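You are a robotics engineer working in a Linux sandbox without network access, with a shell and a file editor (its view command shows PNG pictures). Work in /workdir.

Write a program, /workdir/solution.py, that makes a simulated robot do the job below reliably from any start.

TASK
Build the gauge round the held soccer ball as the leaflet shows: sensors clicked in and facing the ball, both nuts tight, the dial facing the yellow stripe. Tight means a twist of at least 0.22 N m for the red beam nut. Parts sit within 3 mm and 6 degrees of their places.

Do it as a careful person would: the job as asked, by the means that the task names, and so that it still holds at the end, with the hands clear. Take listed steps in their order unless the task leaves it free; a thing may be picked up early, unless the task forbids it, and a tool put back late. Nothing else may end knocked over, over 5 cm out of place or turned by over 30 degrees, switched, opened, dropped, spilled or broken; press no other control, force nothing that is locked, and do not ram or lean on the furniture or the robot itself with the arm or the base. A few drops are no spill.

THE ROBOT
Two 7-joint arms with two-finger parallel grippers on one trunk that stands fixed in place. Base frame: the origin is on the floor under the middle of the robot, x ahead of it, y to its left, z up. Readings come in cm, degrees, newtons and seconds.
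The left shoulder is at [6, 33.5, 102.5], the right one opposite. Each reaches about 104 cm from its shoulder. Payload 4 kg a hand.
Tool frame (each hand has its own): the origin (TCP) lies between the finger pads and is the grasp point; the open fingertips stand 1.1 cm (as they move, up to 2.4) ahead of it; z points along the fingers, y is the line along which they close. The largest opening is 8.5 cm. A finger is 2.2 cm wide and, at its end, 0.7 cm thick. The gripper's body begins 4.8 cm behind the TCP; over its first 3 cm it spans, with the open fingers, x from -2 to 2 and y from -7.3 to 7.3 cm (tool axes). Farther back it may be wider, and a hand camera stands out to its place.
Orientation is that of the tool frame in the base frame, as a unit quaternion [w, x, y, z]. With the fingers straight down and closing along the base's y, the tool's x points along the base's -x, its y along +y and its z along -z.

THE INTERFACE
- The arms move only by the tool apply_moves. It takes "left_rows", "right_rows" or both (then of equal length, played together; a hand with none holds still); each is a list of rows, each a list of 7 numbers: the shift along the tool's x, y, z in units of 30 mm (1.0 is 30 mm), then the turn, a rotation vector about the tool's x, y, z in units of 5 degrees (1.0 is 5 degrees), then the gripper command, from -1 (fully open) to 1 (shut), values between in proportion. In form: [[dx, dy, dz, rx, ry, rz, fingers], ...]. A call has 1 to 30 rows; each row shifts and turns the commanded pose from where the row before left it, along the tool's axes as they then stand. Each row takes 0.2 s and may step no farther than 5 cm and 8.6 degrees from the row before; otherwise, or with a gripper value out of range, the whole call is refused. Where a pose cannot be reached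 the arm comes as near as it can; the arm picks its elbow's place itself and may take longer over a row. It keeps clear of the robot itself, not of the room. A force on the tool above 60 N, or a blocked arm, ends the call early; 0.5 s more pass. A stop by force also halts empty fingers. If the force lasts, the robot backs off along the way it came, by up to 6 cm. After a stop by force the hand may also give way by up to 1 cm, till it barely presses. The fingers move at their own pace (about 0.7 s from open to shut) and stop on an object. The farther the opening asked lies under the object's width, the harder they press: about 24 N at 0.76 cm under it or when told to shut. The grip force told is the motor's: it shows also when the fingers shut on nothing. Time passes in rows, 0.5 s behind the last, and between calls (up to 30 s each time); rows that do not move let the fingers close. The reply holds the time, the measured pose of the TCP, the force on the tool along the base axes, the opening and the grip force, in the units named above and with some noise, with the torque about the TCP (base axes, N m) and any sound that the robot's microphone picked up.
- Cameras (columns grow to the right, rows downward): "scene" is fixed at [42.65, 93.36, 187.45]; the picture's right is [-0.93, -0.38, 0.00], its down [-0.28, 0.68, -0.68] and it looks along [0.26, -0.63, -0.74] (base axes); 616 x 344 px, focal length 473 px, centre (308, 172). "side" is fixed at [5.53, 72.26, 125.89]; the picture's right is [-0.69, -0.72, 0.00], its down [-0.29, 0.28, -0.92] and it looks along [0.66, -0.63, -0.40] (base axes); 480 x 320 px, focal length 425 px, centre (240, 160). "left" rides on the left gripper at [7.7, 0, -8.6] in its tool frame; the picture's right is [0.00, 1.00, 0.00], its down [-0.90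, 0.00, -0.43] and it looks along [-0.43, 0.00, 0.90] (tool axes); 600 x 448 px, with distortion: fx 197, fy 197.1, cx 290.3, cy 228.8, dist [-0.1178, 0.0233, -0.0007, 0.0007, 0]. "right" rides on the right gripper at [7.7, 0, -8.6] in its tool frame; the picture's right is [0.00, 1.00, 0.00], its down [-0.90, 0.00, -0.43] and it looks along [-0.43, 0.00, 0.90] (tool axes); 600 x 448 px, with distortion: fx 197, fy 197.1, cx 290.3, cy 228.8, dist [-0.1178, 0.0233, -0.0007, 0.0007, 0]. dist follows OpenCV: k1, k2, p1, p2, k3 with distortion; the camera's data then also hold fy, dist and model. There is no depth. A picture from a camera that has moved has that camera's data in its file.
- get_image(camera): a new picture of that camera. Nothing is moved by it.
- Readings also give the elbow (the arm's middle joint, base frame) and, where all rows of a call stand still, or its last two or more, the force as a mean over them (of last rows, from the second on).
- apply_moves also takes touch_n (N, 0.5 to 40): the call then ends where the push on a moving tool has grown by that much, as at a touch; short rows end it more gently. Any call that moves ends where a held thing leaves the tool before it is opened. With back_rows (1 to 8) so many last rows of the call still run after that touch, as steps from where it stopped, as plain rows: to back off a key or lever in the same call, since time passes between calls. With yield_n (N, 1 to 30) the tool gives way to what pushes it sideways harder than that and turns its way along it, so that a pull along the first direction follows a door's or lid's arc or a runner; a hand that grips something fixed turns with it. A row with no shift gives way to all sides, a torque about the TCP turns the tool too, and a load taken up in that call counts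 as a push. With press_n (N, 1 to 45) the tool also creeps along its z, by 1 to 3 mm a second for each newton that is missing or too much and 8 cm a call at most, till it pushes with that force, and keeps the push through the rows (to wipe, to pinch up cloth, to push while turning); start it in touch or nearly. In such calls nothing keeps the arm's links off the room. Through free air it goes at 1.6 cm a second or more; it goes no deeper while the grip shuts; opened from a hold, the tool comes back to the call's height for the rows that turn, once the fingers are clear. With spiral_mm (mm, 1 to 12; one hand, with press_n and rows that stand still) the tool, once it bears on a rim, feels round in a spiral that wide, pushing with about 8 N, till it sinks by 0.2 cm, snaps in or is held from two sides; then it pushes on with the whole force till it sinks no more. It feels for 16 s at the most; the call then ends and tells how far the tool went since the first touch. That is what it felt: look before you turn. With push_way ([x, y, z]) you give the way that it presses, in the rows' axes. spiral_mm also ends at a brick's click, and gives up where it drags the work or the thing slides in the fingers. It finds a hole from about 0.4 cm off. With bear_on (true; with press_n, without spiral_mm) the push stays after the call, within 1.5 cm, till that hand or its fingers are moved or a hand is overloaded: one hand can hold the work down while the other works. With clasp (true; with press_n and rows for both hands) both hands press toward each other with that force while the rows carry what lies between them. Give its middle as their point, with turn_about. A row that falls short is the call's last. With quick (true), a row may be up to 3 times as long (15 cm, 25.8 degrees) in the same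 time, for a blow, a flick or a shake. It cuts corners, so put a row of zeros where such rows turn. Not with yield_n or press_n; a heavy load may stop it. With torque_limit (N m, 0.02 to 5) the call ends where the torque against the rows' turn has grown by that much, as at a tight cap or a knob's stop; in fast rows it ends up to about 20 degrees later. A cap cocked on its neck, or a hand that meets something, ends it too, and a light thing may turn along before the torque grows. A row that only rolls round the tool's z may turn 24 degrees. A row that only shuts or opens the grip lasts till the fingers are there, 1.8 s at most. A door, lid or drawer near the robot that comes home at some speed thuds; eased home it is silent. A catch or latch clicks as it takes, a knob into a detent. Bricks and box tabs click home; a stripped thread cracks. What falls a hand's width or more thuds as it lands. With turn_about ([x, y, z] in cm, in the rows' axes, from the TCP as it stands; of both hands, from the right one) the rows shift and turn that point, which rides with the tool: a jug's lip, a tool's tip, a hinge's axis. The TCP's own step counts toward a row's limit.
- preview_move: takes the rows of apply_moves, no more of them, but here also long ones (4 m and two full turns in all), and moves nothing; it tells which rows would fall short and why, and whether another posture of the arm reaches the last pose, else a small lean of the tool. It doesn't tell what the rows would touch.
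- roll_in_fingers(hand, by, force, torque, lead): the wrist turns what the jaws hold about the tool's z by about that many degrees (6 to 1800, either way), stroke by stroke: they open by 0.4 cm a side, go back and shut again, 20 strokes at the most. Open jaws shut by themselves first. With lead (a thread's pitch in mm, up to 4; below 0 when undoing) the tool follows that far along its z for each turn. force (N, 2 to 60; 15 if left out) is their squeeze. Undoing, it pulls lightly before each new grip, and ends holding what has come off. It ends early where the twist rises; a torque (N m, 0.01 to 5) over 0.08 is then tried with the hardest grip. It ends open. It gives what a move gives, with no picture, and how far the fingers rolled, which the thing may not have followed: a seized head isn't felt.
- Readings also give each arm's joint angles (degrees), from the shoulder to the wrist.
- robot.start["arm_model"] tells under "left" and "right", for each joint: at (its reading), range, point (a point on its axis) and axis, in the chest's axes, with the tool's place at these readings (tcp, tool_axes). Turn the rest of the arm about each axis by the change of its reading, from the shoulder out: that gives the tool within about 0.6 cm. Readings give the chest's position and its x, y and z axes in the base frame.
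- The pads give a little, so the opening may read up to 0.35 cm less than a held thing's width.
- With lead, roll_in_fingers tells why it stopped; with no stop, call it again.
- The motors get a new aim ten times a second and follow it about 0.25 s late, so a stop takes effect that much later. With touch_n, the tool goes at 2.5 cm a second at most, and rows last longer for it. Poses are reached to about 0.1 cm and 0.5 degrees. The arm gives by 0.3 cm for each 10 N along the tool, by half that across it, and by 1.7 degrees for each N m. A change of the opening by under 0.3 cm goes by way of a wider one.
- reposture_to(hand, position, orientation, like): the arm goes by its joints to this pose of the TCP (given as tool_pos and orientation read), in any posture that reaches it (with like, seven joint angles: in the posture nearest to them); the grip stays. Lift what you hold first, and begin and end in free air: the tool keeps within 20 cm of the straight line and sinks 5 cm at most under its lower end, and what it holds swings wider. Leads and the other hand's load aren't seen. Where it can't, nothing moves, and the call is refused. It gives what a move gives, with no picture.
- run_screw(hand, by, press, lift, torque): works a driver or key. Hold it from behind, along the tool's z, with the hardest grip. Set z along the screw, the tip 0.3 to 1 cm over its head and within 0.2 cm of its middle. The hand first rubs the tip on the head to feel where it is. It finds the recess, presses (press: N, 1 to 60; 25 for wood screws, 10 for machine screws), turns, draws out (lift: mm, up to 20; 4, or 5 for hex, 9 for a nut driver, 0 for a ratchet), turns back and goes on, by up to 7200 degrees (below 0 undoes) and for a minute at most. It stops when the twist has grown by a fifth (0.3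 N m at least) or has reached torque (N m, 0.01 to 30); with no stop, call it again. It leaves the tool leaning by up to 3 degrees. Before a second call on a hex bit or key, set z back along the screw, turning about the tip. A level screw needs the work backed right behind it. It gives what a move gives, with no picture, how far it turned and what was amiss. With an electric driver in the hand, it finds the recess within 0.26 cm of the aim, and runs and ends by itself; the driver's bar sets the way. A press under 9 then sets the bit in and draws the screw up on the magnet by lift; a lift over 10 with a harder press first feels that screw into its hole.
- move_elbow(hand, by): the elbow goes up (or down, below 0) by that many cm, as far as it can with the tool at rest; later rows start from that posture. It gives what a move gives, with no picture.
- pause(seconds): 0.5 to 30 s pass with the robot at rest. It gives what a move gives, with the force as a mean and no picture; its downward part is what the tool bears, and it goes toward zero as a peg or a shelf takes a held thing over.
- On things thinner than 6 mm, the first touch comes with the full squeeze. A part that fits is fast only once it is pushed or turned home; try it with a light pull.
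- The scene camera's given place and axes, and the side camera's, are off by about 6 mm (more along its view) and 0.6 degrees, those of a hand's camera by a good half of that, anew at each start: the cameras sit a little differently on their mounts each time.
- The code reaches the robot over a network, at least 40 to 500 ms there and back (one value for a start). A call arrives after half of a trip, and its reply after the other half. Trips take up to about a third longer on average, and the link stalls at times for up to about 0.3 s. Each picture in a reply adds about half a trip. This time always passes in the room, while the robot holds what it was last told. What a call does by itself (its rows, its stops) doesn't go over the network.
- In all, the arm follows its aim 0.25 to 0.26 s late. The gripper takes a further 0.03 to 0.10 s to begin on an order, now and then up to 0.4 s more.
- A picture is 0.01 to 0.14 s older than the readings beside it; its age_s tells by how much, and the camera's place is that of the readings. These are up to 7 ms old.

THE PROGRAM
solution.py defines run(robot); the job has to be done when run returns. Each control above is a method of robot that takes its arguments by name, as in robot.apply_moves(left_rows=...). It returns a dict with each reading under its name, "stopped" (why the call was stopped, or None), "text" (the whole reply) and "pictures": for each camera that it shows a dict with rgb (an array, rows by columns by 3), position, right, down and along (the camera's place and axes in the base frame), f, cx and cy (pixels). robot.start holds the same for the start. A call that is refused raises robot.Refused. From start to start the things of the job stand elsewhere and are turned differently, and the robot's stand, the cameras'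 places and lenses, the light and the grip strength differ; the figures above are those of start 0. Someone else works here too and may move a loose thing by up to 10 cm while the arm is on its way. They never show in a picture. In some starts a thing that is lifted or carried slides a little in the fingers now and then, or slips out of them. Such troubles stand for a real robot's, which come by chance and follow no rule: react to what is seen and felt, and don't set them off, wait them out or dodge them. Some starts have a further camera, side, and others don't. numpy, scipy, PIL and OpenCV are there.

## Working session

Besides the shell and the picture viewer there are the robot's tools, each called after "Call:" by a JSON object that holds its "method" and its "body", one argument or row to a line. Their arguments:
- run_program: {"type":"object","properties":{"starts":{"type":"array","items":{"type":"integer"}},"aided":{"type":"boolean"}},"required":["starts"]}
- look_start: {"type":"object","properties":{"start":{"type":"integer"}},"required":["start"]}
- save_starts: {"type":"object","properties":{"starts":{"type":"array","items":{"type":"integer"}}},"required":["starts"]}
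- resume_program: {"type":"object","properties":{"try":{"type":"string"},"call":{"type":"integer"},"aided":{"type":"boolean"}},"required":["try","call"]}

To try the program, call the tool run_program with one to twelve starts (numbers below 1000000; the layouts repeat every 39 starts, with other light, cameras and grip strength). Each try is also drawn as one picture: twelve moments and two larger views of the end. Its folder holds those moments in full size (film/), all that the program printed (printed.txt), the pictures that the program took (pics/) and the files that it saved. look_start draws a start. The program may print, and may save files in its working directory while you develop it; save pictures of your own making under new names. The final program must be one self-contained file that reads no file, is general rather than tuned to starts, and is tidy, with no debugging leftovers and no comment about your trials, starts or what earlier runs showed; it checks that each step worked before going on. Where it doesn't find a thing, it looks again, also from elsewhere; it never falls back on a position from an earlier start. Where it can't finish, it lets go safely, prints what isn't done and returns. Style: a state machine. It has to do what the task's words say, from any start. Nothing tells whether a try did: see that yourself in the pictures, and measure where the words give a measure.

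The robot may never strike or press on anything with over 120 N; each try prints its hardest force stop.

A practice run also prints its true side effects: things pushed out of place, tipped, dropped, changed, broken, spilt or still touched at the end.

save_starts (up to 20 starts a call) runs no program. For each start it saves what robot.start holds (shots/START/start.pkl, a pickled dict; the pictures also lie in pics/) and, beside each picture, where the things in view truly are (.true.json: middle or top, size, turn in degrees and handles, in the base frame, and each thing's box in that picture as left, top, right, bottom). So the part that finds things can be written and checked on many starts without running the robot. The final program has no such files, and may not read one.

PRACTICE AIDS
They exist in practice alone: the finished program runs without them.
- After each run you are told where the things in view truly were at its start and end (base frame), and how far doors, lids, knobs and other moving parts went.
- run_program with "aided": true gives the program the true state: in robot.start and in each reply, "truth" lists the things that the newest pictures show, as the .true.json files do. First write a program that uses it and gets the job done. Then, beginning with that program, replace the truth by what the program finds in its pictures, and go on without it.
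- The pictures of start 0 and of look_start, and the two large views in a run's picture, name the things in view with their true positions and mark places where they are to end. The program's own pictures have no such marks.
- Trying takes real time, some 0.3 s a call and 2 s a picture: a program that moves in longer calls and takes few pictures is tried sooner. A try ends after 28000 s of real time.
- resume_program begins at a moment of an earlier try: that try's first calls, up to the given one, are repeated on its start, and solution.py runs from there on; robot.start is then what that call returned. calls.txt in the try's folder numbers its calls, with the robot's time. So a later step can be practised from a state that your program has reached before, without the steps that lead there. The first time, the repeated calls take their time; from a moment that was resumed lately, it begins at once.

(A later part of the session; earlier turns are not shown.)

```bash
cd /workdir && cat src/f_model.py && cat src/g_arm.py
```

```text
# --------------------------------------------------------------------------- what is where

BLOCK_TOP = BENCH_TOP + BLOCK_HEIGHT
SEARCH_ORDER = (BEAM, POST, SPACER, CARRIER, NUT, BUSH, DIAL, SENSOR)      # what is found masks later searches


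def in_block(pose):
    return lean(pose) < 15 and abs(pose[2, 3] - BLOCK_TOP) < 1


class Part:
    """One of the gauge's parts; its pose is None while it is held or not known."""

    def __init__(self, kind):
        self.kind, self.pose, self.last_seen = kind, None, None
        self.level = True       # whether it rests flat on something level
        self.fast = False       # whether it has clicked in or been tightened
        self.built = False
        self.hole = None        # where it stood in the block
        self.views = []         # those that show it where it now is

    @property
    def middle(self):
        return carry(self.pose, self.kind.middle)

    def freedom(self, pose):
        return lying(self.kind, pose) if self.level else propped(self.kind, pose, 0.5)

    def forget(self, place=None):
        self.last_seen = self.middle if place is None else place
        self.pose, self.views = None, []


class Bench:
    """What is known of the things on the bench."""

    def __init__(self, kinds):
        self.parts = [Part(kind) for kind in sorted(kinds, key=SEARCH_ORDER.index)]
        self.base = self.block = None

    @property
    def ball(self):
        return carry(self.base, BALL_HEIGHT * UP)

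    def things(self, without=None):
        """The boxes of all that is known on the bench."""
        boxes = placed(self.base, BASE.boxes) + ([] if self.block is None else placed(self.block, BLOCK.boxes))
        for part in self.parts:
            if part.pose is not None and part is not without:
                boxes += placed(part.pose, part.kind.shape.boxes)
        return boxes

    def room(self, without=None, balls=()):
        """What there is to keep clear of; the middle of the bench while the ball is not found."""
        if self.base is None:
            return Room(FURNITURE + [box(BENCH_FRONT + 8, BENCH_BACK, -30, 10, BENCH_TOP, BENCH_TOP + 28)], balls)
        return Room(FURNITURE + self.things(without), [[*self.ball, BALL_RADIUS], *balls])

    def search(self, views, part):
        return Search(views, part.kind, self.things(part), self.ball)

    def find(self, part, views):
        """Looks for a part in some views: first as it is delivered, then however it may have come to lie."""
        kind, search = part.kind, self.search(views, part)
        # The block and the plate stay in, since small parts may stand on them.
        search.leave_out([solid for solid in self.things(part) if solid[1].prod() < 50 or solid[2] or kind.long])
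        rests = [raised(rest, BENCH_TOP) for rest in kind.rests]
        if kind in (SENSOR, DIAL):
            rests.insert(0, shift(*-kind.middle[:2], BLOCK_TOP))
        match, part.level = search.anywhere(rests[:1]) if part.last_seen is None else None, True
        if not (match and match.sure):
            match = search.anywhere(rests + [raised(rest, PLATE_THICKNESS) for rest in rests])
            leaning = match and search.near(match.pose, propped(kind, match.pose, 2))
            DEV.found(part, match); DEV.found(part, leaning)  # dev
            if leaning and leaning.merit > match.merit + 0.08:
                match, part.level = leaning, False
        DEV.found(part, match)  # dev
        if match and match.sure:
            part.pose = match.pose
            self.place_block()

    def place_block(self):
        """The block stands under the dial, and runs from there to the sensors."""
        standing = {part.kind: part.pose for part in self.parts if part.pose is not None and in_block(part.pose)}
        if DIAL in standing:
            end = standing[DIAL] @ turn(z=-90)
            if SENSOR in standing:
                x, y, _ = end[:3, 3] - standing[SENSOR][:3, 3]
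                end = moved_to(turn(z=math.degrees(math.atan2(y, x))), end[:3, 3])
            self.block = end @ shift(-DIAL_HOLE)

    def review(self, view):
        """Forgets the loose parts that a view shows to be gone from their places; tells whether there are any."""
        near = [part for part in self.parts if part.pose is not None and not part.built
                and np.linalg.norm(part.middle - view.camera[:3, 3]) < 35]
        gone = [part for part in near if self.search([view], part).fit(part.pose, part.freedom(part.pose)).refuted]
        DEV.review(self, view, near)  # dev
        for part in gone:
            part.forget()
        return bool(gone)

    def free_places(self, part, rest):
        """Poses of one rest in which a part could be set down."""
        kind = part.kind
        yaws = spins(30)[:max(1, 12 // len(kind.alike)) if rest[2, 2] > 0.99 else 12]
        spots = itertools.product((68, 74) if kind.long else (58, 62, 68), range(-54, 40, 7))
        poses = np.array([shift(x, y, BENCH_TOP) @ yaw @ rest for x, y in spots for yaw in yaws])
        poses = poses[on_bench(carry(poses, kind.balls[:, :3]), 2).all(1)]
        return poses[Room([LEAFLET, *self.things(part)], [*self.ball, BALL_RADIUS]).tool_gaps(poses, kind.balls) > 1.5]


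# --------------------------------------------------------------------------- driving an arm

GATES = np.array(list(itertools.product((38, 46, 54, 62), range(-45, 46, 15), (100, 111, 122))))    # where postures are changed


class Setback(Exception):
    """A step did not go as planned; the job takes stock and tries again."""


class NoWay(Setback):
    """An arm finds no clear way to a pose."""


class Arm:
    """One arm with its gripper and camera. aimed is the pose that the arm was last sent to."""

    def __init__(self, robot, hand, readings):
        self.robot, self.hand, self.readings = robot, hand, readings
        self.chain = Chain(robot.start, hand)
        self.lens = Lens(robot.start["pictures"][hand], self.tool)
        self.aimed, self.asked_opening = self.tool, WIDEST
        self.load = self.held = self.width = None   # the Part in the fingers, its pose in tool axes, its width there
        self.heard_snap = False

    def reading(self, name):
        return np.array(self.readings[f"{self.hand}_{name}"], float)

    @property
    def tool(self):
        w, x, y, z = self.reading("orientation")
        pose = shift(*self.reading("tool_pos"))
        pose[:3, :3] = Rotation.from_quat([x, y, z, w]).as_matrix()
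        return pose

    @property
    def posture(self):
        return self.reading("joint angles")

    @property
    def opening(self):
        return min(float(self.reading("gripper_width")), WIDEST)

    def grips(self, width):
        """Whether the fingers stand as far apart as they do on a part of this width."""
        return abs(self.opening - width + 0.1) < 0.35

    def twist(self, axis):
        """The torque on the tool about an upright axis through a point, in N m."""
        lever = (self.tool[:3, 3] - axis) / 100
        return (self.reading("wrist_torque") + np.cross(lever, self.reading("wrist_force")))[2]

    def balls(self):
        """The hand and its load as balls in tool axes."""
        if self.load is None:
            return gripper_balls(round(self.opening, 1))
        return loaded_balls(self.opening, self.load.kind, self.held)

    def bulk(self):
        """The whole arm as a few large balls in the base frame."""
        links = self.chain.links(self.chain.forward(self.posture[None])[1])[0]
        hand = np.array([[0, 0, -2, 8.5], [3, 0, -12, 9.5], [0, 0, -22, 6]])
        return np.r_[np.c_[links, np.full(len(links), LINK_RADIUS)], np.c_[carry(self.tool, hand[:, :3]), hand[:, 3]]]

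    def call(self, control, **arguments):
        """Runs one control; tells why it stopped, or None."""
        reply = getattr(self.robot, control)(**arguments)
        self.readings.update(reply)
        self.heard_snap |= "snap" in reply["text"] or "click" in reply["text"]
        LOG.call(self, control, arguments, reply)  # dev
        return reply["stopped"]

    def look(self):
        reply = self.robot.get_image(camera=self.hand)
        LOG.picture(self, reply["pictures"][self.hand], reply)  # dev
        return View(reply["pictures"][self.hand], self.lens, self.opening)

    def rows_to(self, tools, openings):
        steps = [inverse(a) @ b for a, b in zip([self.aimed, *tools], tools)]
        return {f"{self.hand}_rows": [[*(step[:3, 3] / 3).tolist(), *(rotation_vector(step) / 5).tolist(),
                                       float(np.clip(1 - 2 * opening / WIDEST, -1, 1))]
                                      for step, opening in zip(steps, openings)]}

    def can_follow(self, tools):
        """Asks the robot whether the arm reaches all along a path."""
        corners = [tools[i] for i in sorted(set(np.linspace(0, len(tools) - 1, 30).round().astype(int)))]
        try:
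            reply = self.robot.preview_move(**self.rows_to(corners, [self.asked_opening] * len(corners)))
        except self.robot.Refused:
            return False
        LOG.n += 1; LOG("  preview", reply["text"][:300])  # dev
        return "every row is in reach" in reply["text"]

    def play(self, tools, openings=None, **guards):
        """Sends the tool through poses, one row for each; tells why it stopped, or None."""
        openings = openings or [self.asked_opening] * len(tools)
        for first in range(0, len(tools), 30):
            path, self.asked_opening = tools[first:first + 30], openings[-1]
            stopped = self.call("apply_moves", **self.rows_to(path, openings[first:]), **guards)
            self.aimed = self.tool if stopped or "press_n" in guards else path[-1]
            if stopped:
                return stopped
        return None

    def glide(self, *tools, step=2.0, **guards):
        """Moves the tool in straight lines through poses."""
        return self.play(along([self.aimed, *tools], step)[1:], **guards)

    def fly(self, tools):
        """Plays poses through free air, where nothing should stop the arm."""
        stopped = self.play(tools)
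        if stopped:
            raise Setback(stopped)
        distance, angle = apart(self.aimed, self.tool)
        self.aimed = between(self.aimed, self.tool, 0.3 if distance < 0.3 and angle < 1 else 1)
        if distance > 1.5 or angle > 5:
            raise Setback(f"the {self.hand} arm fell short")

    def glide_freely(self, *tools, step=2.0):
        self.fly(along([self.aimed, *tools], step)[1:])

    def open_to(self, opening):
        return self.play([self.aimed], [opening])

    def pressing(self, force):
        """The arguments for a call that presses straight down."""
        return {"press_n": force, "push_way": (-self.aimed[2, :3]).tolist()}

    def back_out(self, room):
        """Draws the empty hand out of a tight place, straight along the clearest way."""
        self.aimed, balls = self.tool, self.balls()
        if room.tool_gaps(self.aimed[None], balls)[0] < ROOMY:
            back = -self.aimed[:3, 2]
            paths = [np.array([shift(*unit(way) * distance) @ self.aimed for distance in (1, 2.5, 4, 6, STAND_OFF)])
                     for way in (back, back + UP, UP, back - [2, 0, 0])]
            self.glide(max(paths, key=lambda path: np.minimum(room.tool_gaps(path, balls), 0.5).sum())[-1], touch_n=10)

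    def try_way(self, goal, room, onward=(), most_strain=3.0):
        """Goes to a tool pose if the arm can follow a clear way there and then onward."""
        for rows, strains in ways(self.chain, room, self.balls(), self.aimed, goal, self.posture[None], onward,
                                  self.load is not None):
            LOG("  strain", strains[0], most_strain)  # dev
            if strains[0] <= most_strain and self.can_follow([*rows, *onward]):
                DEV.predict(self, rows)  # dev
                self.fly(rows)
                DEV.compare(self)  # dev
                return True
        return False

    def swing(self, posture, cuts=5):
        """Goes straight in the joints to a posture; tells whether it got there.

        Where the tool would stray far from the straight line, the robot takes a way of its own. So this goes in pieces.
        """
        tools = self.chain.forward(np.linspace(self.posture, posture, 9))[0]
        places = tools[:, :3, 3]
        if np.linalg.norm(places - np.linspace(places[0], places[-1], 9), axis=1).max() < 4.5:
            x, y, z, w = Rotation.from_matrix(tools[-1, :3, :3]).as_quat().tolist()
            try:
                stopped = self.call("reposture_to", hand=self.hand, position=places[-1].tolist(),
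                                    orientation=[w, x, y, z], like=posture.tolist())
            except self.robot.Refused:
                LOG("  refused", posture)  # dev
                cuts = min(cuts, 2)
            else:
                self.aimed = self.tool
                LOG("  swung off", np.abs(self.posture - posture).max())  # dev
                if stopped:
                    raise Setback(stopped)
                return True
        return cuts > 0 and self.swing((self.posture + posture) / 2, cuts - 1) and self.swing(posture, cuts - 1)

    def swings(self, start, ends, room):
        """Postures through which the joints can go from one posture to the first of some others; none if not clear."""
        hub = np.array(self.robot.start["arm_model"][self.hand]["at"])
        for share, end in itertools.product((0, 0.6, 1), ends):
            middle = (start + end) / 2
            middle[:4] += share * (hub[:4] - middle[:4])
            tools, points, _ = self.chain.forward(np.r_[np.linspace(start, middle, 20), np.linspace(middle, end, 20)])
            gaps = np.minimum(room.tool_gaps(tools, self.balls()), room.gaps(self.chain.links(points), LINK_RADIUS))
            if (gaps > np.minimum(gaps[0] - 0.1 + 0.3 * np.arange(40), 2.5)).all():
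                return [middle, end] if share else [end]
        return []

    def gates(self, tool, room):
        """A few poses in free air that point the tool the same way, the nearest first."""
        poses = np.array([moved_to(tool, place) for place in GATES])
        wrists = GATES - self.chain.hand * tool[:3, 2]
        reach = np.linalg.norm(wrists - self.chain.shoulder, axis=1)
        costs = np.linalg.norm(GATES - tool[:3, 3], axis=1) + 4 * np.maximum(np.maximum(46 - reach, reach - 64), 0)
        costs += 3 * np.maximum(26 - wrists[:, 0], 0) + 20 * self.chain.rough_postures(poses)[1].min(1)
        costs[room.tool_gaps(poses, self.balls() + [0, 0, 0, 7]) < ROOMY] = np.inf
        for _ in range(4):
            if np.isfinite(costs.min()):
                yield poses[costs.argmin()]
                costs[np.linalg.norm(GATES - GATES[costs.argmin()], axis=1) < 16] = np.inf

    def retreats(self, room):
        """Rows that take the hand into free air, and the posture in which they end."""
        if room.tool_gaps(self.aimed[None], self.balls() + [0, 0, 0, 4])[0] >= ROOMY:
            yield [], self.posture
        for gate in (raised(self.aimed, 8), *self.gates(self.aimed, room), next(self.gates(moved_to(aim(0, 10), self.aimed[:3, 3]), room))):
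            rows = Way(self.chain, room, self.balls(), self.aimed, gate, self.load is not None).rows()
            if rows is not None:
                trail, strains = self.chain.trace(self.posture[None], rows, room)
                if strains[0] < 4:
                    yield rows, trail[-1, 0]

    def arrivals(self, goal, postures, room, onward):
        """Rows from free air to the goal, and the postures in which to begin them so as to end in one of those given."""
        for gate in self.gates(goal, room):
            rows = Way(self.chain, room, self.balls(), gate, goal).rows()
            if rows is not None:
                trail, strains = self.chain.trace(postures, [*rows[::-1], gate])
                starts = trail[-1, np.isfinite(strains)]
                if len(starts):
                    costs = self.chain.trace(starts, [gate, *rows, *onward], room)[1] + 0.05 * np.arange(len(starts))
                    costs += np.abs(starts - self.posture).max(1) / 300
                    yield [gate, *rows], starts[np.argsort(costs)[:(costs < costs.min() + 1).sum()]]

    def go_round(self, goal, postures, room, onward):
        """Draws back into free air, changes posture there and comes to the goal in one of the postures."""
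        for rows, starts in self.arrivals(goal, postures, room, onward):
            for retreat, posture in self.retreats(room) if len(starts) else ():
                if self.swings(posture, starts, room) and (not len(retreat) or self.can_follow(retreat)):
                    self.fly(retreat)
                    swings = self.swings(self.posture, starts, room)
                    if swings and all(map(self.swing, swings)) and self.can_follow([*rows, *onward]):
                        DEV.predict(self, rows)  # dev
                        self.fly(rows)
                        DEV.compare(self)  # dev
                        return
                    break
        raise NoWay(f"the {self.hand} arm finds no way to its next place")

    def go(self, goal, room, onward=(), postures=None, strain=0.7):
        """Goes to a tool pose, in a posture in which it can go onward, as those given can."""
        distance, angle = apart(self.aimed, goal)
        if distance < 0.3 and angle < 1 and not len(onward):
            return
        if self.reading("elbow")[1] < BENCH_RIGHT + 14:
            self.call("move_elbow", hand=self.hand, by=8)
        if self.try_way(goal, room, onward, strain + 0.6):
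            return
        if postures is None:
            postures, strains = (value[0] for value in self.chain.rough_postures(goal[None]))
            postures = self.chain.follow(postures[np.argsort(strains)[:8]], goal, 5)[0]
        self.go_round(goal, postures, room, onward)
```

```bash
cd /workdir && cat src/f_finding.py
```

```text
# --------------------------------------------------------------------------- finding things

CELL = 0.5
CHART = np.stack(np.meshgrid(np.arange(BENCH_FRONT, BENCH_BACK + 10, CELL), np.arange(BENCH_RIGHT, BENCH_LEFT, CELL),
                             indexing="ij"), -1)


def on_bench(points, margin=0.0):
    x, y = points[..., 0], points[..., 1]
    return (x > BENCH_FRONT + margin) & (x < BENCH_BACK + 10) & (y > BENCH_RIGHT + margin) & (y < BENCH_LEFT - margin)


def wood_tint(views):
    """The bench's colour in one camera: the warmer half of what lies where the bench is."""
    samples = []
    for view in views:
        rows, columns = (index[::40] for index in np.nonzero(view.open_pixels()))
        samples.append(view.tints()[rows, columns][on_bench(view.on_level(np.c_[columns, rows], BENCH_TOP), 2)])
    samples = np.concatenate(samples)
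    warmth = samples[:, 1] + samples[:, 2]
    return np.median(samples[warmth > np.median(warmth)], 0)


def tint_at(views, colour, points):
    """The mean likeness to a colour of what the views show at some points."""
    values = [read_pixels(view.likeness(colour), view.project(points)[0][None])[0, view.in_plain_sight(points)]
              for view in views]
    return np.concatenate(values + [[0.0]]).mean()


def find_stripe(views):
    """The base's rough pose from its yellow stripe, or None."""
    top = BENCH_TOP + PLATE_THICKNESS
    points = np.concatenate([view.on_level(np.argwhere(view.likeness("yellow") * view.open_pixels() > 0.5)[:, ::-1], top)
                             for view in views if (view.likeness("yellow") > 0.5).any()] + [np.zeros((0, 3))])
    points = np.unique(np.round(points[on_bench(points), :2] * 4), axis=0) / 4
    if len(points) < 60:
        return None
    pairs = points[DICE.integers(len(points), size=(300, 2))]
    across = unit(pairs[:, 0] - pairs[:, 1])[:, ::-1] * [1, -1]
    near = np.abs(((points - pairs[:, :1]) * across[:, None]).sum(2)) < 0.7
    points = points[near[(near.sum(1) * across.any(1)).argmax()]]
    way = np.linalg.svd(points - points.mean(0), full_matrices=False)[2][0]
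    places = np.sort((points - points.mean(0)) @ way)
    start = places[(np.searchsorted(places, places + 40.5) - np.arange(len(places))).argmax()]
    end = places[places < start + 40.5][-1]
    if end - start < 37:
        return None
    middle = shift(*(points.mean(0) + way * (start + end) / 2), top) @ turn(z=math.degrees(math.atan2(way[1], way[0])))
    plate = np.array([[-3.5, y, 0] for y in (-21, -14, -12, 12, 14, 21)])
    return max((middle @ turn(z=side) @ shift(5.5) for side in (90, -90)),
               key=lambda pose: tint_at(views, "grey", carry(pose, plate)))


def calibrate(views, base):
    """The base's exact pose, or None. Each lens learns how it really sits on its gripper.

    The base's edges give a first fit; the cameras' own open fingers then sharpen it.
    """
    place, ball = Freedom(np.zeros(6), np.zeros(3)).mover(base), carry(base, BALL_HEIGHT * UP)
    lenses = list(dict.fromkeys(view.lens for view in views))
    spread = np.array([1, 1, 0.05, 0.02, 0.02, 2] + [0.4, 0.4, 0.4, 0.5, 0.5, 0.5] * len(lenses))
    plates, pads = [], []
    for i, lens in enumerate(lenses, 1):
        def mount(values, i=i, given=lens.given):
            return given @ nudge(values[6 * i:6 * i + 6])
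        plates.append([Sighting(view, BASE, place, ball=ball, mount=mount) for view in views if view.lens is lens])
        pads.append([PadSighting(view, mount) for view in views if view.lens is lens])
    values = np.zeros(len(spread))
    for _ in range(6):
        values = Fit(sum(plates, []), spread, values, (8, 7, 6, 5, 4, 3, 2, 2)).values
        values = Fit(sum(plates + pads, []), spread, values, (6, 5, 4, 3, 2, 2, 1.5)).values
        supports = [np.concatenate([sighting.hits(values) for sighting in group]).mean() for group in plates + pads]
        LOG("calib", values, np.array(supports), six(place(values)))  # dev
        if min(supports[:len(lenses)]) > 0.65 and min(supports[len(lenses):]) > 0.8:
            for lens, group in zip(lenses, pads):
                lens.mount = group[0].mount(values)
            Lens.gripper_mask.cache_clear()
            return place(values)
        values = values + DICE.normal(0, spread / 5)
    return None


def resemblance(view, shown, kind, poses, reach):
    """For each pose, summed over its edges in sight: how well they show, and their number.

    An edge counts for its contrast, a silhouette also for the part's colour ending there.
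    reach is in pixels to either side.
    """
    shape, some, eye = kind.shape, kind.coarse, view.camera[:3, 3]
    eyes = np.einsum("nij,ni->nj", poses[:, :3, :3], eye - poses[:, :3, 3])
    toward = unit(eyes[:, None] - shape.points[some])
    a, b = (toward * shape.normals_a[some]).sum(2), (toward * shape.normals_b[some]).sum(2)
    pose, edge = np.nonzero((a * b < 0) | ((np.minimum(a, b) > 0.2) & (shape.kinds[some] == Shape.OUTLINE)))
    silhouette, sample = (a * b < 0)[pose, edge], some[edge]
    out = np.cross(shape.tangents[sample], toward[pose, edge])
    out *= np.sign((out * (shape.normals_a + shape.normals_b)[sample]).sum(1) + 1e-9)[:, None]
    to_camera = (inverse(view.camera) @ poses)[pose]
    points = np.einsum("nij,nj->ni", to_camera[:, :3, :3], shape.points[sample]) + to_camera[:, :3, 3]
    pixels, inside = view.lens.project(points)
    step = reach * unit(view.lens.project(points + 0.05 * np.einsum("nij,nj->ni", to_camera[:, :3, :3], out))[0] - pixels)

    def read(image, side):
        columns, rows = np.clip(np.round(pixels + side * step), 0, view.lens.size - 1).astype(int).T
        return image[rows, columns]

    likeness = view.likeness(kind.colour)
    weight = inside * read(shown, 1) * read(shown, -1)
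    contrast = ramp(np.linalg.norm(read(view.smooth, 1) - read(view.smooth, -1), axis=1), 8, 40)
    colour = read(likeness, -1) - 0.7 * read(likeness, 1)
    merit = np.where(silhouette, 0.3 * contrast + 0.7 * colour, contrast * 0.8)
    sums, counts = np.bincount(pose, weight * merit, len(poses)), np.bincount(pose, weight, len(poses))
    pixels, inside = view.project(carry(poses, shape.telltales[:, :3]))
    columns, rows = np.moveaxis(np.clip(np.round(pixels), 0, view.lens.size - 1).astype(int), -1, 0)
    weight = 3 * inside * shown[rows, columns]
    return sums + (weight * (0.3 + (likeness[rows, columns] - 0.5) * shape.telltales[:, 3])).sum(1), counts + weight.sum(1)


def jostle(poses, pivot, frame, spread):
    """Each pose moved by chance along the frame's axes and turned about its pivot."""
    steps = DICE.normal(size=(len(poses), 6)) * spread
    turns = Rotation.from_rotvec(steps[:, 3:] @ frame[:3, :3].T, degrees=True).as_matrix()
    pivots, moved = carry(poses, pivot[None])[:, 0], poses.copy()
    moved[:, :3, :3] = turns @ poses[:, :3, :3]
    moved[:, :3, 3] = pivots + steps[:, :3] @ frame[:3, :3].T - moved[:, :3, :3] @ pivot
    return moved


class Freedom:
    """How far a part's pose may be off, along and about a frame's axes, round a pivot in the part."""

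    def __init__(self, spread, pivot, frame=np.eye(4)):
        self.spread, self.pivot, self.frame = np.array(spread, float), np.asarray(pivot, float), frame

    def mover(self, pose):
        at = self.frame.copy()
        at[:3, 3] = carry(pose, self.pivot)
        rest = inverse(at) @ pose
        return lambda values: at @ nudge(values[:6]) @ rest

    def spreads_between(self, pose, other):
        """How far apart two poses are, counted in spreads, by the widest gap."""
        at = moved_to(self.frame, carry(pose, self.pivot))
        step = inverse(at) @ other @ inverse(pose) @ at
        return (np.abs(np.r_[step[:3, 3], rotation_vector(step)]) / (self.spread + [0.1, 0.1, 0.1, 1, 1, 1])).max()


def lying(kind, pose=None):
    """The freedom of a part that rests on something level. An upright round part keeps its turn."""
    keeps_turn = pose is not None and len(kind.alike) > 4 and abs(pose[2, 2]) > 0.95
    return Freedom([0.7, 0.7, 0.02, 0.1, 0.1, 0.01 if keeps_turn else min(20, 90 / kind.size)], kind.middle)


def propped(kind, pose, scale=1.0):
    """The freedom of a part that may also lean, or lie higher or lower."""
    lean_by = min(8, 40 / kind.size)
    return Freedom(np.array([0.4, 0.4, 0.4, lean_by, lean_by, lying(kind, pose).spread[5] / 2]) * scale, kind.middle)


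def seated(kind):
    """The freedom of a part that its seat guides."""
    lean_by = min(2, 25 / kind.size)
    return Freedom([0.2, 0.2, 0.4, lean_by, lean_by, min(lying(kind, AS_BUILT).spread[5], 2)], kind.middle)


def gripped(kind, tool, held, scale=1.0):
    """The freedom of a part that may have slid between the pads. The dial may also roll on them."""
    aside, roll = (0.1, 2) if kind is DIAL else (0.03, 0.3)
    return Freedom([0.3 * scale, aside, 0.3 * scale, roll, 3 * scale, roll], inverse(held)[:3, 3], tool)


class Match:
    """A part's pose that fits some views, and how sure it is."""

    def __init__(self, pose, fit, score):
        self.pose, self.score = pose, score
        self.support, self.count, self.samples = fit.support, fit.count, fit.samples
        self.merit = (self.support + score) / 2

    @property
    def sure(self):
        return self.count >= 25 and self.support > 0.4 and self.merit > 0.5

    @property
    def likely(self):
        """Enough for a part that is where it was thought to be."""
        return self.sure or (self.count >= 12 and self.support > 0.65)

    @property
    def refuted(self):
        return self.samples >= 40 and self.merit < 0.28


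class Search:
    """Looks for one kind of part in some views; boxes and the ball are known things in them."""

    def __init__(self, views, kind, boxes, ball):
        self.views, self.kind, self.ball = views, kind, ball
        self.blockers = Solids(boxes) if boxes else None
        self.shown = [view.open_pixels() for view in views]

    def scores(self, poses, reach):
        totals, spots = np.zeros((2, len(poses))), carry(poses, self.kind.spots)
        for view, shown in zip(self.views, self.shown):
            pixels, inside = view.project(spots)
            columns, rows = np.moveaxis(np.clip(pixels, 0, view.lens.size - 1).astype(int), -1, 0)
            seen = (inside * shown[rows, columns]).any(1)
            if seen.any():
                totals[:, seen] += resemblance(view, shown, self.kind, poses[seen], reach)
        return totals[0] / (totals[1] + 8)

    def chart(self, height):
        """The bench from above: how well the views agree on the part's colour at a height."""
        points = np.c_[CHART.reshape(-1, 2), np.full(CHART.size // 2, height)]
        sums, counts = np.zeros((2, len(points)))
        for view, shown in zip(self.views, self.shown):
            pixels, inside = view.project(points)
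            columns, rows = np.round(pixels[inside]).astype(int).T
            sums[inside] += shown[rows, columns] * view.likeness(self.kind.colour)[rows, columns]
            counts[inside] += shown[rows, columns]
        return (sums / (counts + 0.1)).reshape(CHART.shape[:2]).astype(np.float32)

    def proposals(self, rest):
        """Poses of one rest whose footprint covers the colour on the chart, with none round it."""
        kind, poses, merits = self.kind, [], []
        chart, half = self.chart(carry(rest, kind.middle)[2]), int((kind.size / 2 + 3) / CELL)
        for spin in spins(2 if kind.long else 15):
            inside = np.zeros((2 * half + 1,) * 2, np.float32)
            for (x, y, _), radius in zip(carry(spin @ rest, kind.balls[:, :3]) / CELL + half, kind.balls[:, 3] / CELL):
                cv2.circle(inside, (round(y), round(x)), round(radius - 0.3), 1, -1)
            ring = cv2.dilate(inside, np.ones((11, 11))) - cv2.dilate(inside, np.ones((7, 7)))
            cover = cv2.filter2D(chart, -1, inside / inside.sum() - 0.7 * ring / ring.sum(), borderType=cv2.BORDER_CONSTANT)
            rows, columns = np.nonzero((cover > 0.15) & (cover >= cv2.dilate(cover, np.ones((5, 5)))))
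            poses += [shift(*place) @ spin @ rest for place in CHART[rows, columns]]
            merits += list(cover[rows, columns])
        return [poses[i] for i in np.argsort(merits)[::-1][:300]]

    def breed(self, poses, freedom, families=6):
        """Improves the best few unlike poses by trial, from coarse to fine."""
        scores, heads = self.scores(poses, 4), []
        middles = carry(poses, self.kind.middle[None])[:, 0]
        while len(heads) < families and scores.max(initial=0) > 0.15:
            best = scores.argmax()
            heads.append(poses[best])
            turned = np.abs(poses[:, :3, :3] - poses[best, :3, :3]).max((1, 2)) > 0.5
            away = np.abs((middles - middles[best]) @ poses[best, :3, :3])
            scores[(away < np.maximum(self.kind.extent / 2, 1.5)).all(1) & (~turned | self.kind.long)] = 0
        heads = np.reshape(heads, (-1, 4, 4))
        for scale, reach in ((1, 4), (0.7, 3), (0.4, 3), (0.25, 2), (0.12, 1.5)):
            if len(heads):
                young = jostle(np.repeat(heads, 60, 0), freedom.pivot, freedom.frame, freedom.spread * scale)
                young[::60] = heads
                heads = young[self.scores(young, reach).reshape(-1, 60).argmax(1) + 60 * np.arange(len(heads))]
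        return heads

    def fit(self, pose, freedom, reaches=(3, 2, 2)):
        place = freedom.mover(pose)
        fit = Fit([Sighting(view, self.kind.shape, place, self.blockers, self.ball) for view in self.views],
                  freedom.spread, reaches=reaches)
        pose = place(fit.values)
        return Match(pose, fit, self.scores(pose[None], 2)[0])

    def near(self, pose, freedom):
        """The part where it is thought to be, or as far from there as its freedom lets it be."""
        def worth(match):
            return match.merit - 0.025 * min(freedom.spreads_between(pose, match.pose), 3) ** 2

        match = self.fit(pose, freedom, (4, 3, 2, 2))
        if match.count < 25 or match.support < 0.85:
            tries = jostle(np.tile(pose, (500, 1, 1)), freedom.pivot, freedom.frame, freedom.spread)
            bred = self.breed(tries, Freedom(freedom.spread / 2, freedom.pivot, freedom.frame), 2)
            others = [self.fit(other, freedom) for other in (*bred, *tries[np.argsort(-self.scores(tries, 3))[:4]])]
            match = max([match] + [other for other in others if other.support > match.support - 0.08
                                   and worth(other) > worth(match) + 0.03], key=worth)
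        if self.facing(match.pose) < -1:
            match = self.fit(match.pose @ turn(z=180), freedom)
        return self.fit(self.rolled(match.pose, 30), freedom) if self.kind is DIAL else match

    def leave_out(self, boxes):
        """Keeps the search off the pixels that show the ball, the leaflet or some known things."""
        self.shown = [view.open_pixels([*boxes, LEAFLET, NEXT_TABLE], self.ball) for view in self.views]

    def anywhere(self, rests):
        """The best match among the part's poses at rest, wherever on the bench it is."""
        freedom = lying(self.kind)
        poses = np.reshape([pose for rest in rests for pose in self.proposals(rest)], (-1, 4, 4))
        heads = self.breed(poses, freedom, 4 + 2 * len(rests))
        heads = heads[on_bench(carry(heads, self.kind.middle[None])[:, 0], 1.5)]
        scores = self.scores(heads, 2)
        rivals = [heads[i] for i in np.argsort(-scores)[:3 + len(rests) // 3] if scores[i] > scores.max() - 0.2]
        matches = [self.fit(pose, freedom) for rival in rivals for pose in self.variants(rival)]
        return max(matches, key=lambda match: match.merit + 0.04 * match.pose[2, 2], default=None)

    def variants(self, pose):
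        """Settles what a fit leaves open: which way a part faces, and where a long part's ends may be."""
        pose = self.fit(pose, lying(self.kind)).pose
        if self.kind is DIAL and lean(pose) > 45:
            pose = self.rolled(pose, 180)
        if self.kind in (DIAL, SENSOR) and (self.kind is DIAL or abs(self.facing(pose)) > 1):
            return [pose if self.facing(pose) >= 0 else pose @ turn(z=180)]
        middle, way = shift(*carry(pose, self.kind.middle)), pose[:3, self.kind.extent.argmax()]
        poses = np.array([shift(*way * slide) @ middle @ spin @ inverse(middle) @ pose for spin in spins(180)
                          for slide in (np.arange(-8, 8, 0.2) if self.kind.long else [0])])
        pose = poses[self.scores(poses, 2).argmax()]
        return [shift(*way * slide) @ pose for slide in ((-0.6, 0, 0.6) if self.kind.long else [0])]

    def rolled(self, dial, most):
        """The dial turned in its round case, by most or less, so that its pale knob and stem lie where they show."""
        poses = np.array([dial @ shift(z=DIAL_MIDDLE) @ turn(x=roll) @ shift(z=-DIAL_MIDDLE) for roll in np.arange(-most, most, 0.5)])
        heights, across = (-3, -2, -1, 0.5, DIAL_MIDDLE + 3.5, DIAL_MIDDLE + 3.85), (-0.75, -0.25, 0, 0.25, 0.75)
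        points = carry(poses, np.array([[0, y, z] for z in heights for y in across])).reshape(-1, 3)
        case, scores = Solids(placed(dial, DIAL.shape.boxes[:1])), np.zeros(len(poses))
        for view in self.views:
            seen = view.in_plain_sight(points, self.blockers, self.ball) & ~case.hide(points, view.camera[:3, 3], 0.0)
            pale = read_pixels(view.likeness("pale"), view.project(points)[0][None]).reshape(len(poses), -1, len(across))
            scores += (pale @ [-0.5, 1 / 3, 1 / 3, 1 / 3, -0.5] * seen.reshape(pale.shape).all(2)).sum(1)
        return poses[np.convolve(scores, np.hanning(11), "same").argmax()] if scores.max() > 0.6 else dial

    def facing(self, pose):
        """Over 1 where a dial or sensor plainly faces the way that its pose has it, under -1 where it faces back."""
        shows = {DIAL: self.face_shows, SENSOR: self.arrow_shows}.get(self.kind)
        return sum(shows(view, pose) for view in self.views) if shows else 0.0

    def face_shows(self, view, dial):
        """Compares the side of the dial that is in view with its white face or its dark back."""
        slant = unit(carry(inverse(dial), view.camera[:3, 3]) - DIAL_MIDDLE * UP)[0]
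        points = carry(dial, np.array([[np.sign(slant), y, DIAL_MIDDLE + z] for y, z in circle(1.4, sides=12)]))
        white = read_pixels(view.likeness("pale"), view.project(points)[0][None])[0] - 0.4
        return -slant * ramp(abs(slant), 0.1, 0.3) * white[view.in_plain_sight(points, self.blockers, self.ball)].sum()

    def arrow_shows(self, view, sensor):
        """Compares the top of the sensor with its white arrow, pointing either way."""
        x, y = (grid.ravel() for grid in np.meshgrid(np.linspace(-1, 1, 21), np.linspace(-0.7, 0.7, 15)))
        points = carry(sensor, np.c_[x, y, np.full(len(x), SENSOR_HEIGHT + 0.05)])
        seen = view.in_plain_sight(points, self.blockers, self.ball)
        if seen.mean() < 0.6 or unit(view.camera[:3, 3] - points[0]) @ sensor[:3, 2] < 0.25:
            return 0.0
        light = read_pixels(view.smooth[..., 1], view.project(points[seen])[0][None])[0]
        slides = np.array(list(itertools.product(np.arange(-0.4, 0.41, 0.1), np.arange(-0.3, 0.31, 0.1))))
        fits = []
        for sign in (1, -1):
            ahead, aside = sign * x[seen] - slides[:, :1], np.abs(y[seen] - slides[:, 1:])
            arrow = ramp(np.minimum(ahead + 0.42, 0.37 * (1.15 - ahead) - 0.93 * aside), -0.12, 0.12)
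            fits.append((unit(arrow - arrow.mean(1, keepdims=True)) @ unit(light - light.mean())).max())
        return 20 * (fits[0] - fits[1]) * ramp(max(fits), 0.6, 0.8)
```

```bash
cd /workdir && cat src/b_parts.py && cat t_mv.py && cat slips.py && cat fk.sh fr.sh
```

```text
# --------------------------------------------------------------------------- the gripper

WIDEST = 8.54
PAD_LENGTH = 3.75


def fingertip(opening):
    """How far the fingertips stand ahead of the TCP."""
    return -3.3 + math.sqrt(5.75 ** 2 - (opening / 2 - 0.57) ** 2)


def finger_joints(opening):
    """In the tool's y-z plane: the pad's hinge, the knuckle and the end of the driving link."""
    hinge = np.array([opening / 2 + 0.75, fingertip(opening) - 4.45])
    swing = math.radians(40) - math.asin((opening / 2 - 0.57) / 5.75)
    crank = np.array([3.06 + 3.4 * math.cos(swing - 0.2), -8.35 + 3.4 * math.sin(swing - 0.2)])
    return hinge, hinge + [1.8, -0.65], crank


def gripper_boxes(opening):
    """What of its own gripper a hand camera can have in its way, in tool axes."""
    half, tip = opening / 2, fingertip(opening)
    hinge, knuckle, crank = finger_joints(opening)
    finger = [box(-1.1, 1.1, half, half + 0.7, tip - PAD_LENGTH, tip),
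              box(-0.7, 0.7, half + 0.7, half + 1.4, tip - PAD_LENGTH, tip - 0.7),
              box(-1.45, 1.45, half + 0.1, half + 3.1, tip - 5.4, tip - 3.8),
              bar((1.32, -7.75), hinge, 1.4, 3.9), bar(crank, knuckle, 1.4, 3.5)]
    return finger + placed(turn(z=180), finger) + [box(-1.9, 1.9, -3.2, 3.2, -10, -5.1)]


@functools.lru_cache(64)
def gripper_balls(opening):
    """The gripper, its camera and the wrist as balls (x, y, z, radius) in tool axes."""
    half, tip = opening / 2, fingertip(opening)
    hinge, knuckle, crank = finger_joints(opening)
    balls = [(x, half + 0.35, tip - s, 0.35) for x in (-0.8, 0, 0.8) for s in (0.3, 1.2, 2.2, 3.3)]
    balls += [(x, half + 0.9, tip - s, 0.45) for x in (-0.25, 0.25) for s in (1.1, 2.0, 3.0)]
    balls += [(x, *at, 0.62) for x in (-0.85, 0, 0.85) for at in (hinge, (hinge + knuckle) / 2, knuckle)]
    for share in (0.25, 0.5, 0.75, 1.0):
        balls += [(x, *(knuckle + (crank - knuckle) * share), 0.7) for x in (-1.2, 0, 1.2)]
    for share in (0.25, 0.5, 0.75):
        balls += [(x, *(hinge + (np.array([1.32, -7.75]) - hinge) * share), 0.65) for x in (-1.35, 1.35)]
    balls += [(x, -y, z, r) for x, y, z, r in balls]
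    balls += [(0, y, z, 2.0) for y, z in ((-1.2, -7.0), (1.2, -7.0), (-2.4, -8.8), (2.4, -8.8))]
    balls += [(x, y, -11.6, 1.8) for x, y in circle(2.3, sides=8)]
    balls += [(0, 0, -z, 4.4) for z in (14.5, 17, 19.5, 22)] + [(0, 0, -z, 5.4) for z in (25, 28)]
    balls += [(-4.7, y, z, 1.8) for y in (-0.8, 0.8) for z in (-9.3, -11.4)]
    balls += [(8.2, 0, -10.1, 2.4), (6.2, 0, -11.2, 1.2), (4.6, 0, -12.0, 1.2)]
    balls += [(x, y, -15.5, 2.1) for x in (5.0, 7.2) for y in (-4.3, -2.1, 0, 2.1, 4.3)]
    return np.array(balls)


def pad_edges():
    """The edges of the wide-open pads that a hand camera sees, in tool axes."""
    shape, side, rubber, back = Shape(0.25), 0.965, 0.29, 0.825
    for sign in (1, -1):
        for ends in ([(-0.65, 0, 0), (0.65, 0, 0)], [(-side, 0, -0.4), (-side, 0, -3)], [(side, 0.1, 0), (side, 0.75, 0)],
                     [(side, back, -0.2), (side, back, -3.2)], [(side, rubber, -0.3), (side, rubber, -3.2)]):
            shape.edge(*(np.array(ends) + [0, 4.215, 0.86]) * [1, sign, 1], UP, UP, Shape.OUTLINE, np.eye(4))
    return shape


# --------------------------------------------------------------------------- the gauge's parts
# Each part's own z points up when it is built in; its origin is where it bears on its seat.

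POST_REACH = 17.5       # from the ball's middle to either post
PLATE_THICKNESS = 1.2
SOCKET_HEIGHT = 5.0
POST_LENGTH = 27.8
STUD_LENGTH = 2.8
SPACER_HEIGHT = 6.0
CARRIER_HEIGHT = 2.6
SENSOR_REACH = 4.3      # from a post's axis to its sensor's peg
SENSOR_HEIGHT = 3.2
PEG_LENGTH = 1.0
BEAM_THICKNESS = 1.6
NUT_HEIGHT = 1.8
FLANGE_HEIGHT = 1.0
BUSH_SHANK = 1.4
DIAL_STEM = 3.6         # how much of the dial's stem is in the block
DIAL_MIDDLE = 4.3       # from there up to the middle of the face
BALL_RADIUS = 11.0
BALL_HEIGHT = 14.9      # its middle over the plate
BLOCK_HEIGHT = 4.2      # the wooden block that the sensors and the dial come in
DIAL_HOLE = 6.1         # from the block's middle


def base_shape():
    """Origin on the plate's top under the ball, y along it, the stripe on the side of -x."""
    shape = Shape(0.5).prism(rectangle(-6, 6, -22, 22), -PLATE_THICKNESS, 0)
    shape.outline(rectangle(-5.8, -5.2, -20, 20), 0)
    shape.drop((shape.points[:, 0] < -5.7) & (shape.points[:, 2] == 0))
    shape.spacing = 0.25
    for y in (-POST_REACH, POST_REACH):
        shape.prism(square(2.27, 0, y), 0, SOCKET_HEIGHT)
    return shape.bulk(circle(4.5), 0, 3).bulk(circle(10), 3, 8)


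def block_shape():
    return Shape().bulk(rectangle(-9.5, 9.5, -3, 3), -BLOCK_HEIGHT, 0)


def post_shape():
    shape = Shape(0.4).prism(square(1.45), 0, POST_LENGTH)
    shape.tell([(0, 0, z) for z in (0.6, 1.4, POST_LENGTH - 0.8, POST_LENGTH + 1.5, POST_LENGTH + 2.2)],
               [(0, 0, -1.6), (0, 0, -2.2)] + [(x, y, POST_LENGTH + 2) for x, y in square(1.1)])
    shape.spacing = 0.2
    return shape.prism(circle(0.4, sides=12), POST_LENGTH, POST_LENGTH + STUD_LENGTH)


def spacer_shape():
    shape = Shape().prism(square(1.97), 0, SPACER_HEIGHT)
    return shape.outline(square(1.56), SPACER_HEIGHT).outline(square(1.56), 0, -1)


def carrier_shape():
    shape = Shape().prism(square(2.18), 0, CARRIER_HEIGHT).prism(rectangle(2.1, 5.78, -1.4, 1.4), 0, CARRIER_HEIGHT)
    shape.outline(square(1.56), CARRIER_HEIGHT).outline(square(1.56), 0, -1)
    return shape.outline(rectangle(SENSOR_REACH - 0.65, SENSOR_REACH + 0.65, -0.45, 0.45), CARRIER_HEIGHT)


def sensor_shape():
    """The window and the arrow's point are on the side of +x."""
    shape = Shape(0.15).prism(rectangle(-1.13, 1.15, -0.83, 0.83), 0, SENSOR_HEIGHT)
    shape.outline(np.array([[-0.42, -0.63], [1.15, 0], [-0.42, 0.63]]), SENSOR_HEIGHT + 0.05)
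    return shape.bulk(rectangle(-0.6, 0.6, -0.4, 0.4), -PEG_LENGTH, 0)


def beam_shape():
    shape = Shape(0.4).prism(rectangle(-19.48, 19.48, -1.47, 1.47), 0, BEAM_THICKNESS)
    for x, radius in ((-POST_REACH, 0.58), (0, 0.88), (POST_REACH, 0.58)):
        shape.outline(circle(radius, x, sides=16), BEAM_THICKNESS)
    return shape.tell([(x, y, 0.8) for x in (-18.8, 18.8) for y in (-0.9, 0.9)],
                      [(x, y, 0.8) for x in (-20.8, 20.8) for y in (-0.9, 0.9)])


def nut_shape():
    shape = Shape().prism(circle(1.67), 0, NUT_HEIGHT)
    return shape.outline(circle(0.43, sides=12), NUT_HEIGHT).outline(circle(0.43, sides=12), 0, -1)


def bush_shape():
    shape = Shape().prism(circle(1.27), 0, FLANGE_HEIGHT).prism(circle(0.75), -BUSH_SHANK, 0)
    return shape.outline(circle(0.47, sides=12), FLANGE_HEIGHT)


def dial_shape():
    """The face is on the side of -x."""
    case = shift(z=DIAL_MIDDLE) @ turn(y=-90)
    shape = Shape().prism(circle(2.75, sides=48), -0.98, 0.98, case)
    shape.kinds[np.isclose(shape.points[:, 0], -0.98)] = Shape.ROUND      # the front rim shows only from the side
    shape.outline(circle(2.53, sides=48), 1.03, frame=case)
    shape.bulk(circle(0.6), 0, 1.5).bulk(circle(0.4), -DIAL_STEM, 0)
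    knob = circle(0.32, sides=12)
    return shape.bulk(knob, DIAL_MIDDLE + 2.8, DIAL_MIDDLE + 3.85).outline(knob, DIAL_MIDDLE + 3.85)


PADS, BASE, BLOCK = pad_edges(), base_shape(), block_shape()
import sys,pickle,os,time,numpy as np
os.makedirs('/tmp/mv_start0',exist_ok=True); os.chdir('/tmp/mv_start0'); sys.path.insert(0,'/workdir'); sys.path.insert(0,'/tmp/mvsol')
import solution as S, tools
from solution import *
S.LOG.f=open('/dev/null','w')
K=getattr(S,sys.argv[1]); rng=np.random.default_rng(int(sys.argv[2]))
class R:
    class Refused(Exception): pass
def make(L):
    r=R(); r.start=pickle.load(open(f'/workdir/shots/{L}/start.pkl','rb')); job=Job(r); DEV.start=L
    job.bench.base=shift(71.83,-9.81,75.2); DEV.fill(job); return job
for it in range(int(sys.argv[3])):
    L=rng.integers(39); job=make(L); b=job.bench
    steps=[s for s in job.steps if s.kind is K]; step=steps[-1]
    same=[p for p in b.parts if p.kind is K]; part=same[rng.integers(len(same))]
    for s in job.steps:
        if s is step: break
        p=next(p for p in b.parts if p.kind is s.kind and not p.built and p is not part); p.pose=b.base@s.seat; p.built=s.done=True
    old=part.middle
    for _ in range(100):
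        a=rng.uniform(0,2*np.pi); d=rng.uniform(7,10); T=shift(d*np.cos(a),d*np.sin(a))@part.pose
        if on_bench(carry(T,K.balls[:,:3]),1.5).all() and Room([LEAFLET,*b.things(part)],[*b.ball,11]).tool_gaps(T[None],K.balls)[0]>1: break
    else: continue
    part.pose=T; job.step=step; t=time.process_time()
    try: job.plan(); res='%s %s cost %.1f w %.1f'%(job.final,job.arm.hand,job.move.cost,job.move.width)
    except Setback as e: res='NOWAY'
    print(K.name,L,old[:2].round(),part.middle[:2].round(1),'yaw %.0f'%np.degrees(np.arctan2(T[1,0],T[0,0])),res,'%.0fs'%(time.process_time()-t),flush=True)
import sys,re,glob
for f in sorted(glob.glob('/workdir/runs/0[12]*_start*/log.txt')):
    L=open(f).read().split('\n')
    for i,l in enumerate(L):
        if 'held thing left' in l and l.lstrip().startswith('#'):
            plan=next(x for x in L[i::-1] if x.startswith('plan'))
            tag=next(x for x in L[i::-1] if x.startswith('=='))
            prev=next(x for x in L[i-1::-1] if x.lstrip().startswith('#') and ' p[' in x)
            fo=next((x for x in L[i:] if 'found' in x and 'None' not in x or x.startswith('plan')),'')
            print(f.split('/')[-2],tag.split(' n ')[0][3:],(re.search(r'row \d+',l) or ['-'])[0],re.search(r'w[\d.]+/[\d.]+',prev)[0],re.search(r'p\[.*?\]',prev)[0],'->',re.search(r'p\[.*?\]',l)[0],l.split('heard:')[1] if 'heard:' in l else '')
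            print('     ',re.sub(r' +',' ',plan)[:200]); print('     ',re.sub(r' +',' ',fo)[:150])
# fk.sh starts...
export OPENBLAS_NUM_THREADS=1
cp /workdir/solution.py /tmp/fsol/solution.py 2>/dev/null || (mkdir -p /tmp/fsol; cp /workdir/solution.py /tmp/fsol/)
printf '%s\n' "$@" | xargs -P ${P:-2} -I{} sh -c 'timeout 1500 python3 /workdir/fake.py {} > /tmp/fsol/out{}.txt 2>&1'
for i in "$@"; do echo "--- $i: $(tail -2 /tmp/fsol/out$i.txt | tr '\n' ' ') repos $(grep -c ' repos' /tmp/f_start$i/log.txt) $(grep 'robot time' /tmp/f_start$i/log.txt)"; grep -h "^plan\|SETB\|SHORT" /tmp/f_start$i/log.txt | awk '/SETB|SHORT|False/{print;f=1;next} f||$6>0.9{print} {f=0}' | cut -c1-170; done
```

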